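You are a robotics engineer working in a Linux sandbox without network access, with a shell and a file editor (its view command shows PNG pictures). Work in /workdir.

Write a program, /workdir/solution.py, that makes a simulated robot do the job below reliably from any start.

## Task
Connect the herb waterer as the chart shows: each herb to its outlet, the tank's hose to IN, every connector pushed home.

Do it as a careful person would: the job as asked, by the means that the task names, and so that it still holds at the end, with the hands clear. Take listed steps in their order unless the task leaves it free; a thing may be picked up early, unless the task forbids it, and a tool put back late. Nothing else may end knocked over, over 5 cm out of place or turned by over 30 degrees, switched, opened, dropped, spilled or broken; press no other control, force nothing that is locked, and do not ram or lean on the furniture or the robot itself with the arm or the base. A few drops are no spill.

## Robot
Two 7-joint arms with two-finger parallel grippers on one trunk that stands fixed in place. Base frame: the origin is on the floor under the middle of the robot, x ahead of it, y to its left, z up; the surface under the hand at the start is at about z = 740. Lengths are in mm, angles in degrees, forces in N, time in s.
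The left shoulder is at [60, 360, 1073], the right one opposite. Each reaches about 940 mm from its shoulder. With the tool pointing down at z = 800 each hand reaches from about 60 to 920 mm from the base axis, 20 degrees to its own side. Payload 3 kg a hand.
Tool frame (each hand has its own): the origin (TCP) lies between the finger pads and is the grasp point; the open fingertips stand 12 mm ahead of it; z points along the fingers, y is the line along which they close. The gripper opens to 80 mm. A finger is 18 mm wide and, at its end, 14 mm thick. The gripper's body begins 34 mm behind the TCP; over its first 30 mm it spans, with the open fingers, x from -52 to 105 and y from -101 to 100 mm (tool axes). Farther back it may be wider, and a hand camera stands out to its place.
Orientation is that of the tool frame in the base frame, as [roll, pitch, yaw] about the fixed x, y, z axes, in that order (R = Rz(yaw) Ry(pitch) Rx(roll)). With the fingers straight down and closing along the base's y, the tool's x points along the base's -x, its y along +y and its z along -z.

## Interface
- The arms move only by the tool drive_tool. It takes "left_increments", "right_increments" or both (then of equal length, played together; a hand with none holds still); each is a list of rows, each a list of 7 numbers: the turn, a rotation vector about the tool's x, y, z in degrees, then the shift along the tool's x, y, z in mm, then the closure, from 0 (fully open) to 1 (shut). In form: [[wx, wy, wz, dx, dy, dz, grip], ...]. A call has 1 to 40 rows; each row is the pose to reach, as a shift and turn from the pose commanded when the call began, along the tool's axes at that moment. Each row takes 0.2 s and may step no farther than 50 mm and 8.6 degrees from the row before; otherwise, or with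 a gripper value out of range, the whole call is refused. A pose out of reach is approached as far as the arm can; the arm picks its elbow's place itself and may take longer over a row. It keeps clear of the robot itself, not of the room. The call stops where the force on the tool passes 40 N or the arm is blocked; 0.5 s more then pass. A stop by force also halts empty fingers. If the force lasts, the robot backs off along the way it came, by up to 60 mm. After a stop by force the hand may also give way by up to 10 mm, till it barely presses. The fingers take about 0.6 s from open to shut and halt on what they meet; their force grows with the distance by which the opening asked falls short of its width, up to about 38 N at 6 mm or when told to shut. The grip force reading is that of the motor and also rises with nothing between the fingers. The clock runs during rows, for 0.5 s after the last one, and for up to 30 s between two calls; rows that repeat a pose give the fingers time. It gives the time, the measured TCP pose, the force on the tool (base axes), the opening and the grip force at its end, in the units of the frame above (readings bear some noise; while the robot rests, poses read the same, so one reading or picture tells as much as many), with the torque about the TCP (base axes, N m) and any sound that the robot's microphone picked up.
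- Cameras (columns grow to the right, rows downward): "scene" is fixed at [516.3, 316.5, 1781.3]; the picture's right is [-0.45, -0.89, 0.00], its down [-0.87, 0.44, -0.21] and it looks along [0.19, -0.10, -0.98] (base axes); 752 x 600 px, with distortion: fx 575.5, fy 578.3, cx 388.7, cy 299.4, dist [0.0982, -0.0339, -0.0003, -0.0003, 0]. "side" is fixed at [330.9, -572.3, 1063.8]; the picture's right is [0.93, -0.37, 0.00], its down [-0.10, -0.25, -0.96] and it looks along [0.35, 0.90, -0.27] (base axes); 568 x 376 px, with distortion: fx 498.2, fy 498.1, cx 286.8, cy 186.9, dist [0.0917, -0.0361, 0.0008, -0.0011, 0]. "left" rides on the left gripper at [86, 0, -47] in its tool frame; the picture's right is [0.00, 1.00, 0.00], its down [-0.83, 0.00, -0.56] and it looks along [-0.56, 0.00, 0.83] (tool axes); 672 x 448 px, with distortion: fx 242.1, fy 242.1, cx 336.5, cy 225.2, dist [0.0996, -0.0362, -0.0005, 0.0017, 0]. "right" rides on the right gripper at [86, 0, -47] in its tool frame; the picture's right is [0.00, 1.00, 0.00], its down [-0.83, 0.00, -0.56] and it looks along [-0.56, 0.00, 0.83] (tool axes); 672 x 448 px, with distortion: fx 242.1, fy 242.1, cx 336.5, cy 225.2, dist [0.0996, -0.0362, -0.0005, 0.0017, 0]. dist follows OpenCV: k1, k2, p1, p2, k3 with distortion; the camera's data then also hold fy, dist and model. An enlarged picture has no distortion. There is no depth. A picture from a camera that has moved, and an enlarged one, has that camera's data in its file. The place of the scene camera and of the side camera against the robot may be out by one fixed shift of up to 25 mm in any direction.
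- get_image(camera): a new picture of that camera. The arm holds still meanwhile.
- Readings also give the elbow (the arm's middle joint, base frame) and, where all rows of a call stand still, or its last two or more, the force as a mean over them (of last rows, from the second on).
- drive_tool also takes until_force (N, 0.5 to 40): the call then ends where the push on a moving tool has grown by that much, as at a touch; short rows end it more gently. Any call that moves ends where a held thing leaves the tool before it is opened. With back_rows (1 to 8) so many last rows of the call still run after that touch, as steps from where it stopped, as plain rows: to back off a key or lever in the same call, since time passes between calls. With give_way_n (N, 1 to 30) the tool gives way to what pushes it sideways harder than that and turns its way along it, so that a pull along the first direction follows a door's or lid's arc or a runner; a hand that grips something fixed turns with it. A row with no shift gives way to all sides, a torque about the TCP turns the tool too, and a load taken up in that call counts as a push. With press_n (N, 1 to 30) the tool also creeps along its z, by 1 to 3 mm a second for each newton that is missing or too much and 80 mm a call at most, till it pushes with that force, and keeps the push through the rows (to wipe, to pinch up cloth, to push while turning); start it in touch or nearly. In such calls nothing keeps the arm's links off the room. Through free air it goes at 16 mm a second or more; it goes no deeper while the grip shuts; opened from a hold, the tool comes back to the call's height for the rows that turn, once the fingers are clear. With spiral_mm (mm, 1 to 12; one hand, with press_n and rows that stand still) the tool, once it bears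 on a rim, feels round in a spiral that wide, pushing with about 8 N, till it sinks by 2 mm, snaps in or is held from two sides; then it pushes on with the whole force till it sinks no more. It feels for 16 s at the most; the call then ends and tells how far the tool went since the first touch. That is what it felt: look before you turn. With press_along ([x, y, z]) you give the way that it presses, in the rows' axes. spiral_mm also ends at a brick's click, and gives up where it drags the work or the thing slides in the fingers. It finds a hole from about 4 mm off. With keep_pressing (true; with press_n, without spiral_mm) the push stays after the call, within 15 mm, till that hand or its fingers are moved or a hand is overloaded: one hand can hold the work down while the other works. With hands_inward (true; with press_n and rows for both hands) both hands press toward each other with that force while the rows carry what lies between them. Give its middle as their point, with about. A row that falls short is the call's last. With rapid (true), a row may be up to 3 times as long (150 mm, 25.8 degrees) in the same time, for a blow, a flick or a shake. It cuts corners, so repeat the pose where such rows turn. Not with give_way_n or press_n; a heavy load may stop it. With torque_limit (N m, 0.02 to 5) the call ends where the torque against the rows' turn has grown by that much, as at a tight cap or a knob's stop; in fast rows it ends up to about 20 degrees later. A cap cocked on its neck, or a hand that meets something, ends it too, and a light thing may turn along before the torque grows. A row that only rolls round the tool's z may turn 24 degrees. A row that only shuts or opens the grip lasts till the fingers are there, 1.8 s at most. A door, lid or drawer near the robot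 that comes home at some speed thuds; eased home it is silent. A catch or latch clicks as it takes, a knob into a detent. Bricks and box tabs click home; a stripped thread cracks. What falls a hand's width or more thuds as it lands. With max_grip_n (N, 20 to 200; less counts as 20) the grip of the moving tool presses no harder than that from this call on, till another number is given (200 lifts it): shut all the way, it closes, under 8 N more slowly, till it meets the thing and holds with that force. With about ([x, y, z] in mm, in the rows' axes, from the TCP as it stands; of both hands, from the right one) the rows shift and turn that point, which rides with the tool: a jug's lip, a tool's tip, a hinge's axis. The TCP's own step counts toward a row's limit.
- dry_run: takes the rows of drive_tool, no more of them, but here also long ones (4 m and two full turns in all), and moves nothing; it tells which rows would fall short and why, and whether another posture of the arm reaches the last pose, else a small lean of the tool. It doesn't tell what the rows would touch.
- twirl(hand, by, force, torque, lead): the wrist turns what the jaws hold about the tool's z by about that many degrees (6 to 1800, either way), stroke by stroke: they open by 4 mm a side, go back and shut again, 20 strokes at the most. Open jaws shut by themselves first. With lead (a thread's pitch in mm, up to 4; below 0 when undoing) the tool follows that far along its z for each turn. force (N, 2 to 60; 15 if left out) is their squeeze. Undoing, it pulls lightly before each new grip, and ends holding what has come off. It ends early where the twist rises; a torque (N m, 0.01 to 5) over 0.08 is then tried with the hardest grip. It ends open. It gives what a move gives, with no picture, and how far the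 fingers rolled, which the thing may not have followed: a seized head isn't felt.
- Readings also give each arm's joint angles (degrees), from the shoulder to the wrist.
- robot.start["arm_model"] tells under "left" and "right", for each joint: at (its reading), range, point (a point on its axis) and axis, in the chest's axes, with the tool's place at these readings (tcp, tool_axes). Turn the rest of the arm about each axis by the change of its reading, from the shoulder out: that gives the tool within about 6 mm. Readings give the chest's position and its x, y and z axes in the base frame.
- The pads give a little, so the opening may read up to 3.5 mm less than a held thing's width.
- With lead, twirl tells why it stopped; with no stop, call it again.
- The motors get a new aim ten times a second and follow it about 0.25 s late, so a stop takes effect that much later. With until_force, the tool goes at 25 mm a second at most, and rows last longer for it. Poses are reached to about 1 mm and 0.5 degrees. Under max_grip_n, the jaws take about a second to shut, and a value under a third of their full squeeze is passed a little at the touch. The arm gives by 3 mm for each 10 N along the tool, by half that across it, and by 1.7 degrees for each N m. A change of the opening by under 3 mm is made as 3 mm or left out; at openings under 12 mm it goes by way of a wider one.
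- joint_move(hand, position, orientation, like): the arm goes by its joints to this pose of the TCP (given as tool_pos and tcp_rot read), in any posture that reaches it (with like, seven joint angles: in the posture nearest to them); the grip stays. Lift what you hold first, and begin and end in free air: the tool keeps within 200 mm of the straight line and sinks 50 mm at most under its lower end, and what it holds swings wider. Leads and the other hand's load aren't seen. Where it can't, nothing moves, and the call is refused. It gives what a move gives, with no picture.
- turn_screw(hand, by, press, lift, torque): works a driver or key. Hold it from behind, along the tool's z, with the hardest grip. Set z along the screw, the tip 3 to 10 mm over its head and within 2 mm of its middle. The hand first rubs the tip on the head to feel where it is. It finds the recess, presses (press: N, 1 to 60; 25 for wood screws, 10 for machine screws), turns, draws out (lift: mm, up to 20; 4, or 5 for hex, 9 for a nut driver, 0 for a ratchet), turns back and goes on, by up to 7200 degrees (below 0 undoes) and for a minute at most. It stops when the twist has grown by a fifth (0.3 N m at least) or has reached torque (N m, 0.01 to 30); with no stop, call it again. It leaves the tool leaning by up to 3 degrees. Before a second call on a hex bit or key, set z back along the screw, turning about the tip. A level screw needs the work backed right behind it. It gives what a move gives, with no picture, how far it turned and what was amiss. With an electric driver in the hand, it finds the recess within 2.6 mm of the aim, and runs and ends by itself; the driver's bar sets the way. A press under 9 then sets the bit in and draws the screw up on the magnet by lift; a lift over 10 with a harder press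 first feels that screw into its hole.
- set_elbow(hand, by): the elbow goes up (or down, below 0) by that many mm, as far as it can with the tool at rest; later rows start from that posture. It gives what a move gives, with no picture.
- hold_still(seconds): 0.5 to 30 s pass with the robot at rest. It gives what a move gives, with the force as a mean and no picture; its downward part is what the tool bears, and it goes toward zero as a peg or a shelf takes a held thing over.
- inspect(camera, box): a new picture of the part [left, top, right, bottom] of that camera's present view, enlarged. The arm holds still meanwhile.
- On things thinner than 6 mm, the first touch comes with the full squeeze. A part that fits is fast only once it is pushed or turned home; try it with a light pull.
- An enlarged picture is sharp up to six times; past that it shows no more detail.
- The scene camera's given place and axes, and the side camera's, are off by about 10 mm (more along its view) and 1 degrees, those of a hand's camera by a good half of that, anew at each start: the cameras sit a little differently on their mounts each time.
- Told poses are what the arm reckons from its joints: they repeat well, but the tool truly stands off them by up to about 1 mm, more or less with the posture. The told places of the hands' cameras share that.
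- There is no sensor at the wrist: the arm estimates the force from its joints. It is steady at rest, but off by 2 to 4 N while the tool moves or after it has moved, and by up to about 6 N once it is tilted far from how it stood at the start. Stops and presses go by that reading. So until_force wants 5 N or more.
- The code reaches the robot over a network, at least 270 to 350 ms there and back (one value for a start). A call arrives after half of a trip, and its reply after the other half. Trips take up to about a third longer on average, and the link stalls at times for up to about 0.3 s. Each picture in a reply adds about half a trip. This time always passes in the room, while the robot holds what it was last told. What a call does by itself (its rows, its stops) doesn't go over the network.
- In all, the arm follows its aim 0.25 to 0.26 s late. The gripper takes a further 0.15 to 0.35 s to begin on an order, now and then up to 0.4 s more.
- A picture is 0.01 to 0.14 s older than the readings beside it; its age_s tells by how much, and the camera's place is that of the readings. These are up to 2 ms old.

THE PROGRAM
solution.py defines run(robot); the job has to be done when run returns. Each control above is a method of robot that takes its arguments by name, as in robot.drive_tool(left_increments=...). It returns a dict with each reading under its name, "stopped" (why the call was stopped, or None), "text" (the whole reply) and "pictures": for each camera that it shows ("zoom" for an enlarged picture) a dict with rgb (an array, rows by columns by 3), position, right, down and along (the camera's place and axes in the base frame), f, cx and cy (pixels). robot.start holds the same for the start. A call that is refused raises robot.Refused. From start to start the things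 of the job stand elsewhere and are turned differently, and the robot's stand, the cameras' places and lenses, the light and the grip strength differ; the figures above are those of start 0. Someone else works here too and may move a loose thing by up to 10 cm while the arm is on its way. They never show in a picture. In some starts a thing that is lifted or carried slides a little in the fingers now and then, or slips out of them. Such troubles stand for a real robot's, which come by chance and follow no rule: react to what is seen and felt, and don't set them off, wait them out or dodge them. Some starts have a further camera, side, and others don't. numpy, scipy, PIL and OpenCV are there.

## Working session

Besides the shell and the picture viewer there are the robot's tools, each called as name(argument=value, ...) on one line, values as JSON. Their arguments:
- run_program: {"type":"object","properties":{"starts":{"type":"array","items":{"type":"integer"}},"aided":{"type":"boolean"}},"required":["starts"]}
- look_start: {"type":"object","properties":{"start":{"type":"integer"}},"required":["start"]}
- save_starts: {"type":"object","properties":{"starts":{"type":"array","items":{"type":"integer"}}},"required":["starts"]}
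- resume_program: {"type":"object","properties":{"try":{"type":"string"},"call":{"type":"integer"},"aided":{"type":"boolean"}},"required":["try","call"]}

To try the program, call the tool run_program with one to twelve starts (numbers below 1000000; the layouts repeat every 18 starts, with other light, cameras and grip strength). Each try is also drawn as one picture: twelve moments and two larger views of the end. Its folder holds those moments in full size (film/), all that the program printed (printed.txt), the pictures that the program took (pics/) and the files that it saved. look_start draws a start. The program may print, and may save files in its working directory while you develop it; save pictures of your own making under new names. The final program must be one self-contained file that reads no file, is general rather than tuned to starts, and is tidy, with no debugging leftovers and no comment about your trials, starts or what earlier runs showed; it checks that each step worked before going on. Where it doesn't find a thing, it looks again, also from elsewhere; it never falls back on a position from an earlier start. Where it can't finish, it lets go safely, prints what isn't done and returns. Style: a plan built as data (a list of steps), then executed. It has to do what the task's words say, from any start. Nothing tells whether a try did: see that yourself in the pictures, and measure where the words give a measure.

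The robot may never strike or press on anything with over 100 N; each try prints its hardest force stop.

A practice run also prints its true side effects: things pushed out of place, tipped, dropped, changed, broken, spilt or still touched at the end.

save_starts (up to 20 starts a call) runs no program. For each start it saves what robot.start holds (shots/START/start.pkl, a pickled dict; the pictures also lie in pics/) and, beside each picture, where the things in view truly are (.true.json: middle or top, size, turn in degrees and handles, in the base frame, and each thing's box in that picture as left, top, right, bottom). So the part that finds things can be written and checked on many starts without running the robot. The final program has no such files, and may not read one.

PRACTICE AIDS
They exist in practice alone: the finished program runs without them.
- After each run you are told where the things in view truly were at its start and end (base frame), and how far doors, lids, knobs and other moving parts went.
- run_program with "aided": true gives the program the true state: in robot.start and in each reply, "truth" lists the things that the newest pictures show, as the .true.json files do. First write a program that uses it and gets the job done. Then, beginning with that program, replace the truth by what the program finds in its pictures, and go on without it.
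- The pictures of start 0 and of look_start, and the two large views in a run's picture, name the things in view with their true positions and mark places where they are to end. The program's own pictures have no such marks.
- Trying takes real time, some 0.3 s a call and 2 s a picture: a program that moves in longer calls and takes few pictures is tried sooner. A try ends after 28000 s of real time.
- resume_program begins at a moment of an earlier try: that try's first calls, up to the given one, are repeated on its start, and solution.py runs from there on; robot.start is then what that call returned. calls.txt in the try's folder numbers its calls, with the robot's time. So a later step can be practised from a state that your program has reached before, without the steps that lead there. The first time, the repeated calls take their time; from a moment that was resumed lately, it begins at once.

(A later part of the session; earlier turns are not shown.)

```bash
cd /workdir && sed -n 1,330p src/p6_skills.py
```

```text
# ------------------------------------------------------------------ skills

# The hand leans back and grips a connector's rear, which keeps its motor out of the plants.
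GRIP_TILT, GRIP_BACK = 28.0, 9.0
# Heights of the tool over the table: fingertips just over the table, or just over the tubes.
DEEP, HIGH = 15.7, 20.5
# The widest gap at which a connector counts as home.
FLUSH = 0.55
GRIP_OPENING, TUBE_OPENINGS = 22.0, (28.0, 15.0)
FINGER_WIDTH, FINGER_THICKNESS, FINGER_AHEAD = 18.0, 14.0, 12.0
FLYING_HEIGHT, CARRY_HEIGHT, CARRY_OUT = 170.0, 80.0, 135.0
PLANT_HEIGHT, TANK_HEIGHT, TANK_WIDTH = 150.0, 130.0, 105.0
# How far the tank may stand out and leave the hand room at the socket beside it.
TANK_LEEWAY = 22.0

# The places on the hand that come nearest to things, in the tool's frame.
CAMERA_POINTS = np.array([(x, y, z) for y in np.linspace(-24, 24, 7) for x, z in ((94, -45), (111, -66))], float)
HAND_POINTS = np.array(
    [(x, y, z) for y in np.linspace(-101, 101, 21) for x, z in ((-13, -34), (13, -34), (-18, -42), (18, -42))]
    + [(-52, y, z) for y in (-40, 0, 40) for z in (-43, -81)] + list(CAMERA_POINTS)
    + [(x, y, FINGER_AHEAD) for y in np.linspace(-24, 24, 5) for x in (-9, 9)], float)


def finger_prints(pose, inner, outer):
    """Points that cover the fingertips' way, from `inner` to `outer` on both sides of the tool."""
    return pose.to_base([(x, side * y, FINGER_AHEAD) for x in np.linspace(-0.55, 0.55, 10) * FINGER_WIDTH
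                         for y in np.linspace(inner, outer, 10) for side in (-1, 1)])


def gap_to(connector, points):
    """How far points are from a connector, seen from above."""
    offsets = (points - connector.position)[:, :2]
    along, across = offsets @ heading(connector.yaw)[:2], np.abs(offsets @ heading(connector.yaw + 90)[:2])
    return min(np.hypot(np.maximum(np.maximum(first - along, along - last), 0), np.maximum(across - half, 0)).min()
               for first, last, half in ((-FRONT, FRONT, HALF_WIDTH), (TAIL, FRONT + PIN_LENGTH, 3.0)))


@dataclass
class Grip:
    """How to take a connector: by its body, `back` behind its middle, or by its tube at a given pose."""
    connector: Connector
    rise: float
    back: float = GRIP_BACK
    tilt: float = GRIP_TILT
    turn: float = 0.0
    on_tube: Pose = None
    opening: float = GRIP_OPENING
    arm: Arm = None

    def pose(self, connector=None):
        """The hand's pose, for the connector where it lies or in another place."""
        if self.on_tube:
            return self.on_tube.shifted(connector.position - self.connector.position) if connector else self.on_tube
        connector = connector or self.connector
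        return Pose(connector.point(-self.back) + (self.rise - HALF_WIDTH) * UP, connector.yaw + self.turn, self.tilt)

    def holds(self):
        least, most = (2.0, 8.0) if self.on_tube else (12.0, 16.5)
        return least < self.arm.opening < most

    def check(self):
        if not self.holds():
            raise Trouble(f"the {self.arm.name} hand's opening of {self.arm.opening:.1f} mm shows a bad grip")


@dataclass
class Held:
    """A connector between the fingers: its middle in the tool's frame, and its pitch less the hand's tilt."""
    colour: str
    position: np.ndarray
    lean: float

    @classmethod
    def of(cls, connector, pose):
        return cls(connector.colour, pose.to_tool(connector.position), connector.pitch - pose.tilt)

    def connector(self, pose):
        return Connector(self.colour, pose.to_base(self.position), pose.yaw, pose.tilt + self.lean, pose.roll)

    def pose_for(self, connector):
        """The hand's pose that puts it there, as nearly as the hand's camera and motor allow."""
        pose = Pose(np.zeros(3), connector.yaw, float(np.clip(-self.lean, GRIP_TILT - 4, GRIP_TILT + 7)))
        return pose.shifted(connector.point(FRONT + PIN_LENGTH) - self.connector(pose).point(FRONT + PIN_LENGTH))


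class Worker:
    """The robot, what it knows of the equipment, and its skills."""

    def __init__(self, robot):
        link = Link(robot)
        self.arms = [Arm(link, name) for name in SIDE]
        self.active = None
        self.row = None
        self.boxes = []
        self.tank = np.zeros((0, 2))
        self.pushed_back = []
        self.plugged = {}
        self.tubes = []
        self.unpaired = []
        self.failed_at = []
        self.raked_at = []

    # Getting about.

    def rise(self, arm):
        safe = (self.row.table if self.row else NOMINAL_TABLE) + FLYING_HEIGHT
        if arm.pose.position[2] < safe - 40:
            arm.glide(arm.pose.at_height(safe))

    def park(self, arm):
        rest = Pose(np.array([350.0, arm.side * 430.0, 1080.0]))
        if not arm.is_at(rest, 6.0):
            self.rise(arm)
            arm.swing(rest)

    def use(self, arm):
        """Clears the way for an arm by parking the other."""
        for other in self.arms:
            if other is not arm:
                self.park(other)
        self.active = arm
        return arm

    def fly(self, arm, pose):
        """Takes an empty hand to a pose, high over everything on the way."""
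        self.rise(self.use(arm))
        arm.swing(pose.at_height(max(pose.position[2], self.row.table + FLYING_HEIGHT)))
        if not arm.is_at(pose, 6.0):
            arm.move(pose)

    def hand_is_clear(self, pose, margin=5.0):
        """Whether the hand keeps off the boxes, the tank, and the plugged connectors with their raised tubes."""
        out, along, height = (self.row.measure(pose.to_base(HAND_POINTS)) - [margin, 0.0, margin]).T
        tank_out, tank_left = self.tank.max(axis=0, initial=-np.inf)
        hits = (out < tank_out) & (height < TANK_HEIGHT) & (along < tank_left + 5 + margin)
        out, alongs = out - self.row.front_at(along), self.row.measure(self.row.sockets)[:, 1]
        hits |= (out < 0) & (height < PLANT_HEIGHT) & (along < alongs[0] + 55 + margin)
        low = (out < 70) & (height < np.interp(out, [40, 70], [SOCKET_HEIGHT + HALF_WIDTH, 25.0]))
        for socket in self.plugged:
            hits |= low & (np.abs(along - alongs[socket]) < 8 + margin)
        return not hits.any()

    # Finding things.

    def find_sockets(self):
        """Finds the row of sockets and calibrates both hand cameras on it."""
        left = self.use(self.arms[0])
        line = []
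        for x, y, z in ((400, 130, 1050), (330, 60, 1080), (450, 200, 1020), (330, 200, 1050)):
            pose = Pose(np.array([x, y, z], float), 0.0, 10.0)
            left.swing(pose)
            views = [left.look_at(np.array([x + 250, y + aside, NOMINAL_TABLE + 40]), 2) for aside in (-300, 0, 300)]
            line = socket_chain([point for view in views for point in spot_sockets(view, NOMINAL_TABLE)])
            if len(line) == SOCKET_COUNT:
                break
        else:
            raise Trouble(f"{len(line)} sockets are in sight, not {SOCKET_COUNT}")
        row, views = Row(line), {}
        for arm, middle, far in zip(self.arms, (60, -190), (230, -110)):
            self.use(arm)
            views[arm.name] = []
            for out, along, height, yaw, tilt, roll in (
                    (130, 0, 170, 0, -20, 0), (140, 0, 150, 0, 0, 0), (130, -120 * arm.side, 130, 35 * arm.side, 10, 0),
                    (130, 0, 140, 0, 10, 25), (130, 0, 140, 0, 10, -25), (100, 0, 100, 0, 20, 0),
                    (130, 120 * arm.side, 130, -35 * arm.side, 10, 0), (120, far, 130, 0, 10, 0)):
                arm.swing(Pose(row.point(out, middle + along, height), row.yaw + yaw, tilt, roll))
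                views[arm.name].append(arm.look())
        self.row, mounts = adjust_bundle(row, views)
        for arm in self.arms:
            arm.mount = mounts[arm.name]

    def read_chart(self):
        """The sockets that the chart joins; they also tell which sockets share a box."""
        row, arm = self.row, self.arms[0]
        for out, along, height in ((150, 0, 340), (180, 40, 290), (130, -30, 370)):
            self.fly(arm, Pose(row.point(out, along, height), row.yaw, 42.0))
            chart = arm.look_at(row.point(-180, 0, 170), 2)
            labels = []
            for middle in row.sockets + 25 * UP:
                if not any(view.shows([middle + 55 * row.left, middle - 55 * row.left], 15.0).all() for view in labels):
                    labels.append(arm.look_at(middle - 65 * row.left, 2.5))
            try:
                pairs, inlet = read_chart(chart, labels, row)
            except Trouble:
                continue
            is_pot = np.isin(np.arange(SOCKET_COUNT), [pot for pot, _ in pairs])
            self.boxes = [box.tolist() for box in np.split(np.arange(SOCKET_COUNT), np.flatnonzero(np.diff(is_pot)) + 1)]
            return pairs, inlet
        raise Trouble("the chart could not be read")

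    def overlook(self):
        """Views of the whole table from above; they also tell where the boxes stand now."""
        row, arm = self.row, self.active
        pose = Pose(row.point(175, -10, 430), row.yaw, -8.0)
        arm = arm if arm.posture_for(pose) else self.arms[arm is self.arms[0]]
        self.fly(arm, pose)
        views = [arm.look()] + [arm.look_at(row.point(135, along, 0), 2.6) for along in (-400, -135, 135, 400)]
        self.follow_boxes(views)
        return views

    def survey(self, views, open_sockets):
        """Maps the table and pairs the ends of the tubes that are meant for these sockets."""
        survey = Survey(views, self.row, self.plugged.values())
        ends = [*(self.plugged[socket] for socket in open_sockets if socket in self.plugged),
                *(each for each in survey.connectors if each.colour == "green")][:len(open_sockets) + 2]
        self.tank = survey.tank
        self.tubes = find_tubes(survey, ends, len(open_sockets), self.tubes) if open_sockets else []
        self.unpaired = [end for end in ends if not self.tube_of(end)]
        return survey

    def follow_boxes(self, views):
        """Notices where a box has been moved."""
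        discs = np.array([disc for view in views for disc in spot_sockets(view, self.row.table)]).reshape(-1, 3)
        for box in self.boxes:
            others = np.delete(self.row.sockets, box, axis=0)
            own = discs[np.linalg.norm(discs[:, None] - others, axis=2).min(axis=1) > 12]
            places = match_box(self.row.sockets[box], [box.index(each) for each in self.free_sockets(box)], own)
            if np.linalg.norm(places - self.row.sockets[box], axis=1).max() > 5.0:
                note("moved", box, (places - self.row.sockets[box]).T[:2].ravel())
                self.place_box(box, places)
                self.row = Row(self.row.sockets)
                self.pushed_back = [each for each in self.pushed_back if each != box]

    def place_box(self, box, places):
        self.row.sockets[box] = places
        for socket, connector in self.plugged.items():
            vars(connector).update(vars(self.home_of(socket, connector.colour)))

    def free_sockets(self, box):
        return [socket for socket in box if socket not in self.plugged]

    def box_of(self, socket):
        return next(box for box in self.boxes if socket in box)

    def home_of(self, socket, colour):
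        """A connector as it sits in a socket."""
        box = self.box_of(socket)
        yaw = Row(self.row.sockets[box]).yaw if len(box) > 1 else self.row.yaw
        return Connector(colour, self.row.sockets[socket] - FRONT * heading(yaw), yaw)

    # Choosing how.

    def arms_for(self, pose):
        """The arms that reach a pose, the one that is more at ease there first."""
        return sorted((arm for arm in self.arms if arm.posture_for(pose)), key=lambda arm: arm.strain(pose))

    def has_room(self, grip, survey):
        """Whether the hand can come down and shut there without meeting anything else."""
        pose, half = grip.pose(), TUBE_RADIUS if grip.on_tube else HALF_WIDTH
        outer = grip.opening / 2 + FINGER_THICKNESS
        prints, camera = finger_prints(pose, half + 2.5, outer), pose.to_base(CAMERA_POINTS)
        others = [other for other in survey.connectors if other is not grip.connector or grip.on_tube]
        low = np.vstack([prints, camera[camera[:, 2] < self.row.table + 2 * HALF_WIDTH + 0.5]])
        if any(gap_to(other, low) < 0.5 for other in others) or not self.hand_is_clear(pose):
            return False
        if not grip.on_tube and survey.cords_at(finger_prints(pose, 0.0, 4.0) * [1, 1, 0] + (self.row.table + 14) * UP) > 10:
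            return False
        return grip.rise == HIGH or survey.cords_at(prints) <= 3

    def workable(self, grips, survey):
        """Those of the grips that there is room for, once for each arm that reaches them."""
        for grip in grips:
            place = grip.pose().position
            if all(np.linalg.norm(place - failed) > 6.0 for failed in self.failed_at) and self.has_room(grip, survey):
                yield from (replace(grip, arm=arm) for arm in self.arms_for(grip.pose()))

    def direct_grip(self, connector, socket, survey):
        """The best grip by a hand that can take the connector straight to the socket, or None."""
        home = self.home_of(socket, connector.colour)
        grips = self.workable([Grip(connector, DEEP), Grip(connector, HIGH, GRIP_BACK - 1.5)], survey)
        return next((grip for grip in grips if grip.arm.posture_for(grip.pose(home).shifted(5 * home.axis))), None)

    def tube_grips(self, connector, path):
        """The grips along these points of a connector's tube."""
        for before, point, after, turn in ((*points, turn) for points in zip(path, path[2:], path[4:]) for turn in (0, 180)):
            pose = Pose(point, bearing(before - after) + turn, 12.0).at_height(self.row.table + 14.4)
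            for opening in TUBE_OPENINGS:
                yield Grip(connector, DEEP, on_tube=pose.shifted(-1.0 * heading(pose.yaw)), opening=opening)

    def any_grips(self, connector, survey):
        """The grips by which a connector can at least be moved: on its body, then on its tube."""
        grips = [Grip(connector, rise, back if turn == 0 else -back, 20.0, turn)
                 for back in (3.0, -4.0, 9.0, -11.0) for rise in (DEEP, HIGH) for turn in (0.0, 180.0)]
        return self.workable([*grips, *self.tube_grips(connector, self.path_of(connector, survey)[2:54])], survey)

    def tube_of(self, connector):
        return next((tube for tube in self.tubes if connector in tube.ends), None)

    def loose_tubes(self, survey):
        return [tube for tube in self.tubes if all(end in survey.connectors for end in tube.ends)]

    def path_of(self, connector, survey):
        """The points of a connector's tube from its boot on."""
        tube = self.tube_of(connector)
        return tube.path_from(connector) if tube and len(tube.path) else first_stretch(survey, connector)

    def free_place(self, grip, survey, socket):
        """A near place with room round it where a gripped connector can be laid, and taken to its socket
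        from, without pulling at a plug or bowing its tube over the table's edge."""
        row, old, tube = self.row, grip.connector, self.tube_of(grip.connector)
        anchor = tube.other_end(old).point(TAIL) if tube else row.sockets[-1]
        longest = max(np.linalg.norm(old.point(TAIL) - anchor),
                      TUBE_LENGTH + (70 if tube in self.loose_tubes(survey) else -70))
        others = sum((survey.silhouette(other) for other in survey.connectors if other is not old), np.uint8(0) * survey.cords)
        room, open_table = (cv2.distanceTransform((busy == 0).astype(np.uint8), cv2.DIST_L2, 3)
                            for busy in (others, survey.cords))
        backward = unit((grip.pose().position - old.position) * [1, 1, 0]) if grip.on_tube else None
        places = []
        for out, along, turn in product(range(115, 216, 10), range(-450, 451, 10), [0] if grip.on_tube else [0, -25, 25]):
            new = Connector(old.colour, row.point(out, along, HALF_WIDTH), old.yaw + turn)
            way = new.position - old.position
            if np.linalg.norm(way) > 20 and (backward is None or way @ backward > 0.5 * np.linalg.norm(way)):
                pixels = survey.pixels([new.point(ahead) for ahead in (-12, 0, 12)])
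                reach = reach_of(row, anchor, new.point(TAIL), TUBE_LENGTH + 10) if tube else 0.0
                places.append((np.linalg.norm(way) / 5 + abs(turn) / 5 + 0.7 * max(reach - survey.edge + 45, 0)
                               - min(sample(room, pixels).min(), 36)
                               - 0.5 * min(sample(open_table, pixels).min(), 12), new))
        for _, new in sorted(places, key=lambda place: place[0]):
            again = Grip(new, HIGH)
            takers = [arm for arm in self.arms if socket is None or arm.posture_for(again.pose(self.home_of(socket, old.colour)))]
            if (np.linalg.norm(new.point(TAIL) - anchor) < longest
                    and grip.arm.posture_for(grip.pose(new)) and self.hand_is_clear(grip.pose(new))
                    and self.hand_is_clear(again.pose(), 12.0)
                    and any(arm.posture_for(again.pose().shifted(-20 * arm.side * row.left)) for arm in takers)):
                return new
        return None

    def rake_start(self, connector, survey):
```

```bash
cd /workdir && sed -n 330,621p src/p6_skills.py
```

```text
    def rake_start(self, connector, survey):
        """An arm and a pose for its shut fingers between the boxes and a connector or its tube, or None.
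        Where raking has not moved the connector, it is tried once more, farther along the tube."""
        row = self.row
        tried = [start for place, start in self.raked_at if np.linalg.norm(place - connector.position) < 8]
        places = [(connector.point(-4), HALF_WIDTH, 19.5),
                  *((point, TUBE_RADIUS, 15.8) for point in self.path_of(connector, survey)[1:44])]
        places = [place for place in places if all(np.linalg.norm(place[0] - start) > 45 for start in tried)]
        for (place, half, height), tilt in product(places if len(tried) < 2 else [], (22.0, 28.0)):
            start = Pose(place + (half + 8) * row.inward, row.yaw, tilt).at_height(row.table + height)
            prints = finger_prints(start, 0.0, FINGER_THICKNESS)
            arms = self.arms_for(start)
            if arms and self.hand_is_clear(start, 2.0) and all(gap_to(each, prints) > 0.5 for each in survey.connectors):
                return arms[0], start
        return None

    # Handling.

    def take(self, grip):
        """Looks closely at a connector and grips it; gives it as it then lies."""
        arm, connector = grip.arm, grip.connector
        pose = arm.posture_for(grip.pose())
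        arm.asked_opening = grip.opening
        self.fly(arm, pose.shifted(95 * UP))
        self.failed_at.append(pose.position)
        if not grip.on_tube:
            views = [arm.look_at(connector.position, 3)]
            arm.move(pose.shifted(40 * UP))
            views.append(arm.look_at(connector.position, 2.5))
            connector, agreeing = fit_connector(connector, views, [4, 4, 1, 8, 3, 10], 5.0)
            note("close", self.row.measure(connector.position), connector.yaw, connector.pitch, agreeing)
            if agreeing < 0.45:
                raise Trouble("the connector is not as it was seen")
            aim = grip.pose(connector)
            pose = replace(aim, yaw=pose.yaw + wrap(aim.yaw - pose.yaw))
            pose = pose.at_height(max(pose.position[2] - 0.5, self.row.table + grip.rise))
        arm.settle(pose.shifted(18 * UP))
        if arm.glide(pose, speed=30.0, until_force=12.0) and arm.pose.position[2] > pose.position[2] + 2.0:
            raise Trouble("the fingers came down on something")
        arm.set_opening(0.0)
        note("gripped", arm)
        grip.check()
        self.failed_at.clear()
        return connector

    def carry(self, grip, pose):
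        """Lifts a gripped connector and takes it to a pose, as near the boxes as the hand's body allows,
        so that its tube bows out no farther than it must."""
        arm, row = grip.arm, self.row
        start, goal = row.measure([arm.pose.position, pose.position])
        lead = np.clip(goal[1] - start[1], -50, 50) * (1.0 if start[0] < CARRY_OUT + 25 else 0.3)
        arm.move(arm.pose.at_height(row.table + CARRY_HEIGHT), speed=80.0)
        grip.check()
        for out, detour in product(np.arange(CARRY_OUT, CARRY_OUT + 80, 15), (0, 1)):
            way = [replace(arm.pose, position=row.point(out, start[1] + lead, CARRY_HEIGHT)),
                   *[replace(pose, position=row.point(out, goal[1], CARRY_HEIGHT))] * detour,
                   pose.at_height(row.table + CARRY_HEIGHT)]
            if all(self.hand_is_clear(a.toward(b, part), 8.0) for a, b in zip(way, way[1:]) for part in np.arange(0, 0.9, 0.1)):
                break
        note("carry", out, detour)
        arm.move(*way, pose, speed=120.0)
        grip.check()

    def sight(self, grip, held, socket):
        """Measures, from both sides of the socket, where its box stands now and how the connector is held."""
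        arm, home, box = grip.arm, self.home_of(socket, held.colour), self.box_of(socket)
        hover = held.pose_for(home).shifted(-40 * home.axis + 30 * UP)
        aside = 32 * self.row.left * np.sign((arm.pose.position - hover.position) @ self.row.left)
        self.carry(grip, hover.shifted(aside))
        views = [arm.look_at(home.point(FRONT), 1.4)]
        arm.move(hover.shifted(-aside), speed=100.0)
        views.append(arm.look_at(home.point(FRONT), 1.4))
        old = self.row.sockets[socket].copy()
        self.place_box(box, follow_box(self.row, box, self.free_sockets(box), views))
        guess = held.connector(arm.pose)
        connector, agreeing = fit_connector(guess, [arm.look_at(guess.position, 3)], [0.15, 1, 2, 0.5, 4, 1])
        note("held", connector.position - guess.position, wrap(connector.yaw - guess.yaw), connector.pitch, guess.pitch, agreeing,
             "box", self.row.sockets[socket] - old, wrap(self.home_of(socket, "").yaw - home.yaw))
        grip.check()
        if agreeing < 0.45 or abs(connector.pitch) > 12:
            raise Trouble("the connector has slipped in the fingers")
        return Held.of(connector, arm.pose)

    @staticmethod
    def push(arm, pose, axis, force):
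        """Pushes along an axis with this force at most and tells how far short of a pose the tool ends."""
        short = (pose.position - arm.pose.position) @ axis
        arm.shift(np.linspace(0, short + 24, 41)[1:, None] * axis, until_force=force)
        note("push", force, [l for l in arm.link.readings["text"].split("\n") if l.startswith("heard")], arm.pose.position - pose.position, arm.pose.tilt - pose.tilt, arm.force, arm.reading("moment"))
        return (pose.position - arm.pose.position) @ axis

    def plug(self, grip, socket):
        """Takes a connector to a socket and pushes it home."""
        arm, lying = grip.arm, self.take(grip)
        held = Held.of(lying, arm.pose)
        held = self.sight(grip, replace(held, position=held.position * [1, 0, 1]), socket)
        home = self.home_of(socket, held.colour)
        pose = held.pose_for(home)
        arm.glide(pose.shifted(-18 * home.axis + 24 * UP), pose.shifted(-15 * home.axis), speed=60.0)
        if np.linalg.norm(arm.force) > 12.0:
            arm.glide(pose.shifted(-40 * home.axis + 40 * UP), speed=60.0)
            raise Trouble("something is in the hand's way before the socket")
        arm.settle(pose.shifted(-12 * home.axis))
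        if self.push(arm, pose, home.axis, 30.0) > PIN_LENGTH - 3.5:
            arm.shift([np.zeros(3)] * 3, press_n=12.0, spiral_mm=4.0, press_along=(home.axis @ arm.pose.axes).tolist())
            note("spiral", arm.pose.position - pose.position, arm.link.readings["text"][:300])
            if self.push(arm, pose, home.axis, 28.0) > PIN_LENGTH - 3.5:
                arm.glide(arm.pose.shifted(-15 * home.axis), speed=30.0)
                raise Trouble("the pin does not go into the socket")
        self.plugged[socket] = home
        self.release(arm, home)
        return home

    @staticmethod
    def release(arm, home):
        arm.set_opening(GRIP_OPENING)
        arm.glide(arm.pose.shifted(25 * UP - 4 * home.axis), speed=50.0)

    def gap_at(self, arm, home):
        """Looks, if need be again from elsewhere, how far a plugged connector stands off its socket,
        and where that socket is now."""
        for back, height, tilt in ((45, 95, 10.0), (30, 125, 5.0)):
            pose = Pose(home.point(-back) + height * UP, home.yaw, tilt)
            if np.linalg.norm(arm.pose.position - pose.position) < 150:
                arm.glide(arm.pose.at_height(max(arm.pose.position[2], home.position[2] + 60)), pose, speed=150.0)
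            if not arm.is_at(pose, 6.0):
                self.park(arm)
                self.fly(arm, pose)
            found = gap_at_socket(arm.look_at(home.point(FRONT), 4), home)
            note("gap", found and found[0], found and found[1] - home.point(FRONT))
            if found:
                return found
        return None, None

    def seat(self, socket):
        """Makes sure that a plugged connector is home. One that is not hangs down a little, so it is
        gripped as it hangs, levelled and pushed again."""
        home = self.plugged[socket]
        grip = Grip(home, DEEP - 1.0)
        grip.arm = arm = self.use(next((arm for arm in (self.active, *self.arms)
                                        if arm.posture_for(grip.pose().shifted(5 * home.axis))), self.active))
        arm.asked_opening = GRIP_OPENING
        for more_droop, force in ((0.0, 33.0), (1.0, 36.0), (-1.5, 38.0), (2.0, 38.0), (None, None)):
            gap, place = self.gap_at(arm, home)
            if gap is None:
                del self.plugged[socket]
                raise Trouble("the connector has not stayed in its socket")
            if np.linalg.norm(place - home.point(FRONT)) > 2.0:
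                home.position = place - FRONT * home.axis
            if gap < FLUSH:
                return
            if force is None:
                raise Trouble(f"the connector stays {gap:.1f} mm short of home")
            droop = more_droop + (np.clip(4.3 * gap, 3.0, 6.0) if gap < 3.0 else 3.0)
            hanging = replace(home, position=home.point(FRONT - gap + 0.5) - FRONT * heading(home.yaw, droop), pitch=droop)
            start = replace(grip.pose(hanging), tilt=GRIP_TILT + droop)
            arm.move(start.shifted(30 * UP), speed=100.0)
            arm.glide(start, speed=30.0, until_force=12.0)
            arm.set_opening(0.0)
            note("regrip", arm)
            if grip.holds():
                arm.glide(grip.pose().shifted((0.5 - gap) * home.axis))
                self.push(arm, grip.pose(), home.axis, force)
            self.release(arm, home)

    def let_go(self, arm):
        """Puts down whatever a hand may hold and raises it."""
        if 2.0 < arm.opening < 17.0 and arm.asked_opening == 0.0:
            out, along, height = self.row.measure(arm.pose.position)
            if height > 30:
                arm.glide(replace(arm.pose, position=self.row.point(max(out, CARRY_OUT - 20), along, height)), speed=80.0)
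                arm.glide(arm.pose.at_height(self.row.table + HIGH + 1.0), speed=60.0, until_force=12.0)
        arm.set_opening(max(GRIP_OPENING, arm.opening + 4.0))
        arm.glide(arm.pose.at_height(max(arm.pose.position[2], self.row.table + 120)), speed=80.0)

    def rake(self, connector, arm, start):
        """Draws a connector that lies too near the boxes for the hand out toward the robot."""
        row = self.row
        stroke = np.clip(135 - row.measure(connector.position)[0], 25, 80) + 6
        self.raked_at.append((connector.position, start.position))
        arm.asked_opening = 0.0
        self.fly(arm, start.shifted(45 * UP))
        if arm.glide(start, speed=30.0, until_force=10.0) and arm.pose.position[2] > start.position[2] + 8.0:
            raise Trouble("the fingers came down on something")
        arm.glide(arm.pose.shifted(-stroke * row.inward), speed=50.0)
        arm.move(arm.pose.shifted(3 * row.inward + 50 * UP), speed=80.0)

    def relay(self, grip, new):
        """Lays a connector in a new place."""
        arm = grip.arm
        self.take(grip)
        pose = replace(grip.pose(new), yaw=arm.pose.yaw + wrap(new.yaw - grip.connector.yaw))
        lift = (10.0 if grip.on_tube else 25.0) * UP
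        arm.move(arm.pose.shifted(lift), pose.shifted(lift), speed=80.0)
        arm.glide(pose.shifted(2.0 * UP), speed=30.0, until_force=12.0)
        self.let_go(arm)

    def move_aside(self, connector, grips, survey, socket=None):
        """Lays a connector in a free place, if one of the grips allows that, and tells whether it did."""
        for grip in islice(grips, 6):
            new = self.free_place(grip, survey, socket)
            if new:
                note("relay", socket, grip.arm.name, grip.rise, grip.back, grip.turn, bool(grip.on_tube), self.row.measure(grip.pose().position), self.row.measure(new.position), new.yaw)
                self.relay(grip, new)
                vars(connector).update(vars(new))
                return True
        return False

    def make_ready(self, connector, socket, survey):
        """Moves a connector that cannot be plugged in as it lies, or else the neighbour that hems it in."""
        beside_boxes = not self.hand_is_clear(Grip(connector, HIGH).pose(), 7.0) and abs(connector.axis @ self.row.left) > 0.6
        if beside_boxes and self.row.measure(connector.position)[0] < 160:
            start = self.rake_start(connector, survey)
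            if start:
                note("rake", self.row.measure(start[1].position), start[0].name)
                self.rake(connector, *start)
                return
        nearest = sorted(survey.connectors, key=lambda other: np.linalg.norm(other.position - connector.position))
        if not any(self.move_aside(each, self.any_grips(each, survey), survey, socket if each is connector else None)
                   for each in nearest[:3]):
            self.failed_at, self.raked_at = [], []
            raise Trouble("there is no room to take the connector")

    # Chores: each tells whether it found something to do.

    def push_box_back(self):
        """Pushes a box that stands out of line against the batten behind, so that it won't give way to a plug."""
        row = self.row
        outs = row.measure(row.sockets)[:, 0]
        for box in self.boxes:
            if outs[box].max() > 4.0 and box not in self.pushed_back and self.free_sockets(box):
                self.pushed_back.append(box)
                middle = row.sockets[box].mean(axis=0)
                socket = min(self.free_sockets(box), key=lambda each: np.linalg.norm(row.sockets[each] - middle))
                touch = Pose(row.sockets[socket] - 14 * row.inward + 4 * UP, row.yaw, 33.0)
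                arm = next(iter(self.arms_for(touch.shifted(40 * row.inward))), self.arms[0])
                arm.asked_opening = 0.0
                self.fly(arm, replace(touch, tilt=20.0).shifted(-25 * row.inward + 40 * UP))
                arm.glide(touch.shifted(-10 * row.inward), speed=80.0)
                note("push back", box, outs[box], arm)
                self.push(arm, touch.shifted(outs[socket] * row.inward), row.inward, 33.0)
                arm.glide(replace(arm.pose, tilt=25.0).shifted(-20 * row.inward + 10 * UP), speed=60.0)
                return True
        return False

    def push_tank_back(self, survey):
        """Pushes the tank back, once and not far, if it leaves the hand no room at the socket beside it."""
        row, arm = self.row, self.arms[1]
        outs, alongs = survey.tank.T
        left = alongs.max(initial=-np.inf)
        excess = outs[alongs > left - 40].max(initial=0.0) - row.front_at(left) - TANK_LEEWAY
        if excess <= 0 or "tank" in self.pushed_back or len(row.sockets) - 1 in self.plugged:
            return False
        self.pushed_back.append("tank")
        touch = Pose(row.point(outs[alongs > left - 70].max() + 15, left - TANK_WIDTH / 2, 45), row.yaw, 39.0)
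        arm.asked_opening = 0.0
        self.fly(arm, replace(touch, tilt=20.0).shifted(-40 * row.inward + 50 * UP))
        arm.move(touch.shifted(-12 * row.inward), speed=60.0)
        arm.glide(touch.shifted(min(excess + 6, 42) * row.inward), speed=20.0, until_force=25.0)
        note("tank", excess, arm)
        arm.glide(replace(arm.pose, tilt=25.0).shifted(-40 * row.inward + 20 * UP), speed=60.0)
        return True

    def haul_in(self, survey):
        """Draws in a tube whose connector hangs over the table's edge, by swinging it round its other end."""
        row, path = self.row, hanging_tube(survey, self.unpaired)
        for grip in self.workable(self.tube_grips(None, path[:-16]), survey) if path is not None else ():
            start, pivot = grip.arm.posture_for(grip.pose()).at_height(row.table + 35), path[-10]
            for turn in sorted(range(-100, 101, 10), key=abs):
                arc = [replace(start, yaw=start.yaw + angle, position=pivot + Rotation.from_euler(
                    "z", angle, degrees=True).apply(start.position - pivot)) for angle in np.linspace(0, turn, 5)]
                out, along, _ = row.measure(arc[-1].position)
                ends_as = grip.arm.posture_for(arc[-1])
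                if out < CARRY_OUT and abs(along) < 430 and ends_as and abs(ends_as.yaw - arc[-1].yaw) < 1 and self.hand_is_clear(arc[-1]):
                    note("haul", grip.arm.name, row.measure([pivot, start.position, arc[-1].position]).ravel(), start.yaw, turn)
                    self.take(grip)
                    grip.arm.glide(*arc, speed=70.0)
                    note("hauled", grip.arm)
                    self.let_go(grip.arm)
                    return True
        return False

    def clear_edge(self, survey, chosen):
        """Draws in a loose tube whose middle is over the table's edge, or an end that the tube with the
        chosen connector could sweep off."""
        for tube in self.loose_tubes(survey):
            overhangs = self.row.measure(tube.points)[:, 0].max() > survey.edge - 3
            for end in sorted(tube.ends, key=lambda end: abs(self.row.measure(end.position)[1])):
                if overhangs or (chosen not in tube.ends and self.row.measure(end.position)[0] > survey.edge - 25):
                    if self.move_aside(end, (grip for grip in self.any_grips(end, survey) if not grip.on_tube), survey):
                        return True
        return False
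```

```bash
cd /workdir && cat src/p5_survey.py src/p5_trace.py
```

```text
# ------------------------------------------------------------------ survey

class Survey:
    """The table in front of the sockets as a map, 1 mm a pixel, made of views from one place."""

    def __init__(self, views, row, plugged):
        self.views, self.row, self.eye = views, row, views[0].position
        self.grid = plane_grid(row.point(-20, 580, TUBE_RADIUS), -row.left, -row.inward, 1160, 380, 1.0)
        self.rgb, self.seen = mosaic(views, self.grid)
        self.dark, self.middles = tube_maps(self.rgb)
        out, along, _ = np.moveaxis(row.measure(self.grid), -1, 0)
        self.edge = self.find_edge()
        bluish = (tint(cv2.blur(self.rgb, (3, 3)), "blue") > -0.17) & (out < 130) & (along < row.measure(row.sockets[-1])[1])
        tank = cv2.morphologyEx((bluish & self.seen).astype(np.uint8), cv2.MORPH_OPEN, disc_kernel(12))
        self.tank = np.column_stack([out[tank > 0], along[tank > 0]])
        self.blue = (tint(self.rgb, "blue") > 0.1) & (tank == 0)
        self.on_table = (self.seen & (out > row.front_at(along) + 2) & (out < self.edge + 15)
                         & (cv2.dilate(tank, disc_kernel(6)) == 0))
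        self.beyond = self.seen & (out > self.edge + 2)
        self.connectors = self.spot("green", plugged)
        if all(connector.colour != "blue" for connector in plugged):
            self.connectors += self.spot("blue", plugged)[:1]
        self.cords = (self.dark > 0.8) | self.blue
        for connector in self.connectors:
            self.cords &= (self.dark > 0.8) | (cv2.dilate(self.silhouette(connector), disc_kernel(2)) == 0)

    def find_edge(self):
        """How far out the table ends: the strongest change of colour that runs all along the row."""
        first = 200
        profile = np.median(self.rgb[first:-20, 200:-200].astype(np.float32), axis=1)
        line = first + np.abs(ndimage.gaussian_filter1d(profile, 1.5, axis=0, order=1)).sum(axis=1).argmax()
        return self.row.measure(self.grid[line, 0])[0]

    def cords_at(self, points):
        """How many of these points lie under a tube or the hose."""
        columns, lines = np.round(self.pixels(points)).astype(int).T
        return int(self.cords[np.clip(lines, 0, len(self.cords) - 1), np.clip(columns, 0, self.cords.shape[1] - 1)].sum())

    def pixels(self, points):
        """Where points appear in the map."""
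        rays = np.asarray(points) - self.eye
        points = self.eye + rays * (self.grid[0, 0, 2] - self.eye[2]) / rays[..., 2:]
        return (points - self.grid[0, 0]) @ np.array([-self.row.left, -self.row.inward]).T

    def points(self, pixels, height=TUBE_RADIUS):
        """The points so high over the table that appear at these pixels."""
        rays = self.grid[0, 0] + np.asarray(pixels) @ [-self.row.left, -self.row.inward] - self.eye
        return self.eye + rays * (self.row.table + height - self.eye[2]) / rays[..., 2:]

    def silhouette(self, connector, corner=(0, 0), shape=None):
        """The connector's shape in the map, or in the part of it with this corner and shape."""
        image = np.zeros(shape or self.seen.shape, np.uint8)
        for hull in connector.hulls():
            corners = np.round(16 * (self.pixels(hull) - corner)).astype(np.int32)
            cv2.fillConvexPoly(image, cv2.convexHull(corners), 1, shift=4)
        return image

    def spot(self, colour, plugged):
        """The loose connectors of a colour, the plainest first."""
        coloured = (tint(cv2.GaussianBlur(self.rgb, (0, 0), 0.7), colour) > 0) & self.on_table
        covered = (self.dark > 0.5) | (cv2.dilate(self.blue.astype(np.uint8), disc_kernel(1)) > 0) & (colour != "blue")
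        evidence = np.where(coloured, 1.0, np.where(covered, 0.0, -1.0)).astype(np.float32)
        for connector in plugged:
            evidence[cv2.dilate(self.silhouette(connector), disc_kernel(4)) > 0] = 0.0
        evidence, found = np.pad(evidence, 60, constant_values=-1.0), []
        crowding = cv2.blur((evidence > 0).astype(np.float32), (13, 13))
        while crowding.max() > 0.45 and len(found) < SOCKET_COUNT + 3:
            line, column = np.unravel_index(crowding.argmax(), crowding.shape)
            match, guess = self.best_template(colour, evidence[line - 60:line + 61, column - 60:column + 61],
                                              np.array([column, line]) - 60)
            crowding[line - 6:line + 7, column - 6:column + 7] = 0.0
            if match < 0.42:
                continue
            connector, agreeing = fit_connector(guess, self.sharpest(guess.position), [3, 3, 0.2, 8, 2, 3])
            connector = connector if agreeing > 0.35 else guess
            explained = np.pad(cv2.dilate(self.silhouette(connector), disc_kernel(1)), 60) > 0
            evidence[explained], crowding[explained] = -0.3, 0.0
            found.append((match, connector))
        return [connector for _, connector in sorted(found, key=lambda entry: -entry[0])]

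    def best_template(self, colour, evidence, pixel):
        """The lying connector that best explains the evidence round a pixel of the map, and how well."""
        best = (-1.0, None)
        for yaw in range(0, 360, 10):
            trial = Connector(colour, self.points(pixel, HALF_WIDTH), yaw)
            body = self.silhouette(trial, pixel - 42, (85, 85))
            template = ((1.25 * body - 0.25 * cv2.dilate(body, disc_kernel(2))) / body.sum()).astype(np.float32)
            _, match, _, place = cv2.minMaxLoc(cv2.matchTemplate(evidence, template, cv2.TM_CCORR))
            trial.position = self.points(pixel + np.array(place) - 18, HALF_WIDTH)
            if colour == "green":
                behind, ahead = (sample(self.dark, self.pixels([trial.point(way * along) for along in range(25, 36)]))
                                 for way in (-1, 1))
                match += 0.12 * (behind.mean() - ahead.mean())
            if match > best[0]:
                best = (match, trial)
        return best

    def sharpest(self, point):
        """The best view of a point, in a list; an empty one if there is none."""
        views = [view for view in self.views if view.shows(point, 30 * view.scale_at(point))]
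        return sorted(views, key=lambda view: view.focal[0])[-1:]


def tube_maps(rgb):
    """How much each pixel looks like black tube, and like the sheen along its middle, from 0 to 1."""
    smooth = cv2.GaussianBlur(rgb, (0, 0), 0.7)
    value = smooth.max(axis=2)
    surround = cv2.blur(cv2.morphologyEx(value, cv2.MORPH_CLOSE, disc_kernel(16)), (9, 9)).astype(np.float32)
    dark = np.clip((0.5 - value / (surround + 1)) / 0.22, 0.0, 1.0).astype(np.float32)
    inside = np.minimum(cv2.GaussianBlur(dark, (0, 0), 1.3) / 0.85, 1.0)
    ridge = cv2.morphologyEx(smooth[..., 2], cv2.MORPH_TOPHAT, disc_kernel(2)) / (0.03 * surround + 1)
    return dark, inside * (0.9 + 0.1 * np.minimum(ridge, 1.0))


# ------------------------------------------------------------------- tubes

TUBE_LENGTH = 554.0
STRIDE = 5.0
TURNS = np.radians([0, -3, 3, -7, 7, -12, 12, -19, 19, -28, 28])
NO_PATH = 90.0


def thin_out(points, ways, costs):
    """The states of a search to go on with: the cheapest, but not so many from one place that a
    bundle of tubes could crowd out the branches that leave it."""
    def cells(states, size, angle):
        return np.round(np.column_stack([points[states, :2] / size, ways[states] / angle])).astype(np.int64) @ [1 << 32, 1 << 16, 1]

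    order = np.argsort(costs)
    order = order[costs[order] < costs[order[0]] + 25]
    order = order[np.sort(np.unique(cells(order, 1.5, 0.1), return_index=True)[1])]
    regions = cells(order, 8.0, 0.5)
    grouped = np.argsort(regions, kind="stable")
    ranks = np.empty(len(order))
    ranks[grouped] = np.arange(len(order)) - np.searchsorted(regions[grouped], regions[grouped])
    return order[np.argsort(costs[order] + 0.7 * ranks)[:700]]


def spread_along(survey, likeness, start):
    """A beam search along the tube behind a connector. It pays for leaving the black and for bending,
    and yields its places, bearings (in radians), costs and history at each stride."""
    raised = start.position[2] - survey.row.table - TUBE_RADIUS
    places = start.point(TAIL)[None, :2] + np.outer([0, -1.5, 1.5], heading(start.yaw + 90)[:2])
    ways, costs, history = np.full(3, np.radians(start.yaw + 180)), np.zeros(3), []
    falling_for, height = 20.0 + 2.8 * raised, raised
    for count in range(1, int((TUBE_LENGTH + 45) / STRIDE)):
        lower = raised * (0.5 + 0.5 * np.cos(np.pi * min(count * STRIDE / falling_for, 1.0)))
        stride, height = np.sqrt(STRIDE ** 2 - (height - lower) ** 2), lower
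        parents = np.repeat(np.arange(len(ways)), len(TURNS))
        turns = np.tile(TURNS, len(ways))
        ways = ways[parents] + turns
        steps = stride * np.column_stack([np.cos(ways), np.sin(ways)])
        points = np.column_stack([places[parents] + steps, np.full(len(ways), survey.row.table + TUBE_RADIUS + height)])
        halfway = points - np.column_stack([steps / 2, np.zeros(len(ways))])
        black = sample(likeness, survey.pixels(np.stack([halfway, points]))).mean(axis=0)
        costs = costs[parents] + 2.5 * (1 - black) + 5.0 * turns ** 2
        kept = thin_out(points, ways, costs)
        places, ways, costs = points[kept, :2], ways[kept], costs[kept]
        history.append((points[kept], parents[kept]))
        yield places, ways, costs, history


def follow_tube(survey, start, goals, likeness):
    """For each goal the cost and the points of the likeliest tube of the known length from the start's
    boot to the goal's."""
    leeway = 4.0 + 0.2 * (start.position[2] - survey.row.table - TUBE_RADIUS)
    best = [(NO_PATH, None)] * len(goals)
    for places, ways, costs, history in spread_along(survey, likeness, start):
        length = len(history) * STRIDE
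        for index, goal in enumerate(goals if length >= TUBE_LENGTH - 50 else ()):
            gaps = goal.point(TAIL)[:2] - places
            ahead, beside = gaps @ goal.axis[:2], gaps @ heading(goal.yaw + 90)[:2]
            totals = (costs + (beside / 3) ** 2 + (np.maximum(np.abs(ahead) - 4, 0) / 2) ** 2
                      + (wrap(np.degrees(ways) - goal.yaw) / 20) ** 2 + ((length + ahead - TUBE_LENGTH) / leeway) ** 2)
            if totals.min() < best[index][0]:
                best[index] = (totals.min(), path_to(totals.argmin(), history))
    return best


def first_stretch(survey, connector):
    """The points of the tube or hose behind a connector, as far as can be told without its other end."""
    likeness = survey.middles if connector.colour == "green" else cv2.blur(survey.blue.astype(np.float32), (5, 5))
    return path_to(0, next(islice(spread_along(survey, likeness, connector), 44, None))[-1])


def hanging_tube(survey, other_ends):
    """The points, from the table's edge on, of the tube that joins one of these ends to a connector
    that is seen to hang over the edge, or None."""
    green = (tint(cv2.GaussianBlur(survey.rgb, (0, 0), 0.7), "green") > 0.05) & survey.beyond
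    crowding = cv2.GaussianBlur(green.astype(np.float32), (0, 0), 3.0)
    if crowding.max() < 0.4:
        return None
    hanging = survey.points(np.array(np.unravel_index(crowding.argmax(), crowding.shape)[::-1]))
    least, path = NO_PATH, None
    for end in other_ends:
        for _, ways, costs, history in spread_along(survey, survey.middles, end):
            points = history[-1][0]
            gaps = hanging - points
            totals = (costs - 0.15 * len(history) + np.linalg.norm(gaps, axis=1) / 20
                      + (wrap(np.degrees(np.arctan2(gaps[:, 1], gaps[:, 0]) - ways)) / 40) ** 2)
            totals[survey.row.measure(points)[:, 0] < survey.edge - 5] = np.inf
            if totals.min() < least:
                least, path = totals.min(), path_to(totals.argmin(), history)[::-1]
    return None if path is None else path[survey.row.measure(path)[:, 0] < survey.edge]


def reach_of(row, one, other, length=TUBE_LENGTH):
    """How far out from the front a tube reaches that bows outward between two points."""
    (out, along, _), (other_out, other_along, _) = row.measure([one, other])
    chord = max(np.hypot(out - other_out, along - other_along), 1.0)
    bulge = 0.43 * np.sqrt(max(length ** 2 - chord ** 2, 0.0)) * abs(along - other_along) / chord
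    parts = np.linspace(0, 1, 21)
    return np.max(out + (other_out - out) * parts + 4 * bulge * parts * (1 - parts))


def path_to(state, history):
    path = []
    for points, parents in reversed(history):
        path.append(points[state])
        state = parents[state]
    return np.array(path[::-1])


@dataclass
class Tube:
    """Two connectors that seem joined, how sure that is, and the tube's points from the first on."""
    ends: tuple
    sureness: float
    path: np.ndarray

    @property
    def points(self):
        return np.vstack([self.ends[0].position, self.path, self.ends[1].position])

    def other_end(self, end):
        return self.ends[self.ends[0] is end]

    def path_from(self, end):
        return self.path if end is self.ends[0] else self.path[::-1]


def pairings(indices):
    """All ways to pair an even number of indices."""
    if not indices:
        return [[]]
    first, rest = indices[0], indices[1:]
    return [[(first, other)] + more for other in rest for more in pairings([k for k in rest if k != other])]


def recognise(earlier, present):
    """For each earlier connector the index of the present one that it is, and how sure that is."""
    def unlikeness(a, b):
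        moved = np.linalg.norm(a.position - b.position) / 4 + abs(wrap(a.yaw - b.yaw)) / 12
        return 4.0 * np.log1p(moved ** 2)

    costs = np.array([[unlikeness(a, b) for b in present] + [40.0] * len(earlier) for a in earlier])
    rows, columns = linear_sum_assignment(costs)
    known = {}
    for index, match in zip(rows, columns):
        if match < len(present):
            barred = costs.copy()
            barred[index, match] = 1e3
            known[earlier[index]] = match, barred[linear_sum_assignment(barred)].sum() - costs[rows, columns].sum()
    return known


def find_tubes(survey, ends, expected, earlier_tubes):
    """Pairs the ends by the tubes that are seen now, and by which of them were joined before. Where
    fewer ends are seen than expected, stand-ins take the places of the missing ones."""
    likeness = survey.middles.copy()
    for connector in survey.connectors:
        likeness = np.maximum(likeness, np.float32(0.6) * cv2.dilate(survey.silhouette(connector), disc_kernel(2)))
    seen, count = len(ends), max(expected, len(ends) + len(ends) % 2)
    costs, paths = np.full((count, count), NO_PATH), {}
    for a, start in enumerate(ends[:-1]):
        for b, (cost, path) in enumerate(follow_tube(survey, start, ends[a + 1:], likeness), a + 1):
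            costs[a, b], paths[a, b] = cost, np.zeros((0, 3)) if path is None else path
    costs = 12.0 * np.log1p((costs - min(costs.min(), 35.0)) / 8.0)
    costs[:seen, seen:], costs[seen:] = 8.0, 0.0
    known = recognise([end for tube in earlier_tubes for end in tube.ends], ends) if earlier_tubes and ends else {}
    for tube in earlier_tubes:
        found = sorted(known[end] for end in tube.ends if end in known)
        if found:
            partner = found[1][0] if len(found) == 2 else slice(seen, None)
            costs[found[0][0], partner] -= min(tube.sureness, 20.0 * len(found), *(1.5 * sure for _, sure in found))
    ways = np.array(pairings(list(range(count))))
    totals = costs[ways[..., 0], ways[..., 1]].sum(axis=1)
    tubes = []
    for a, b in ways[totals.argmin()]:
        if b < seen:
            without = totals[~np.all(ways == (a, b), axis=2).any(axis=1)]
            tubes.append(Tube((ends[a], ends[b]), without.min(initial=totals.min() + NO_PATH) - totals.min(), paths[a, b]))
    return tubes
```

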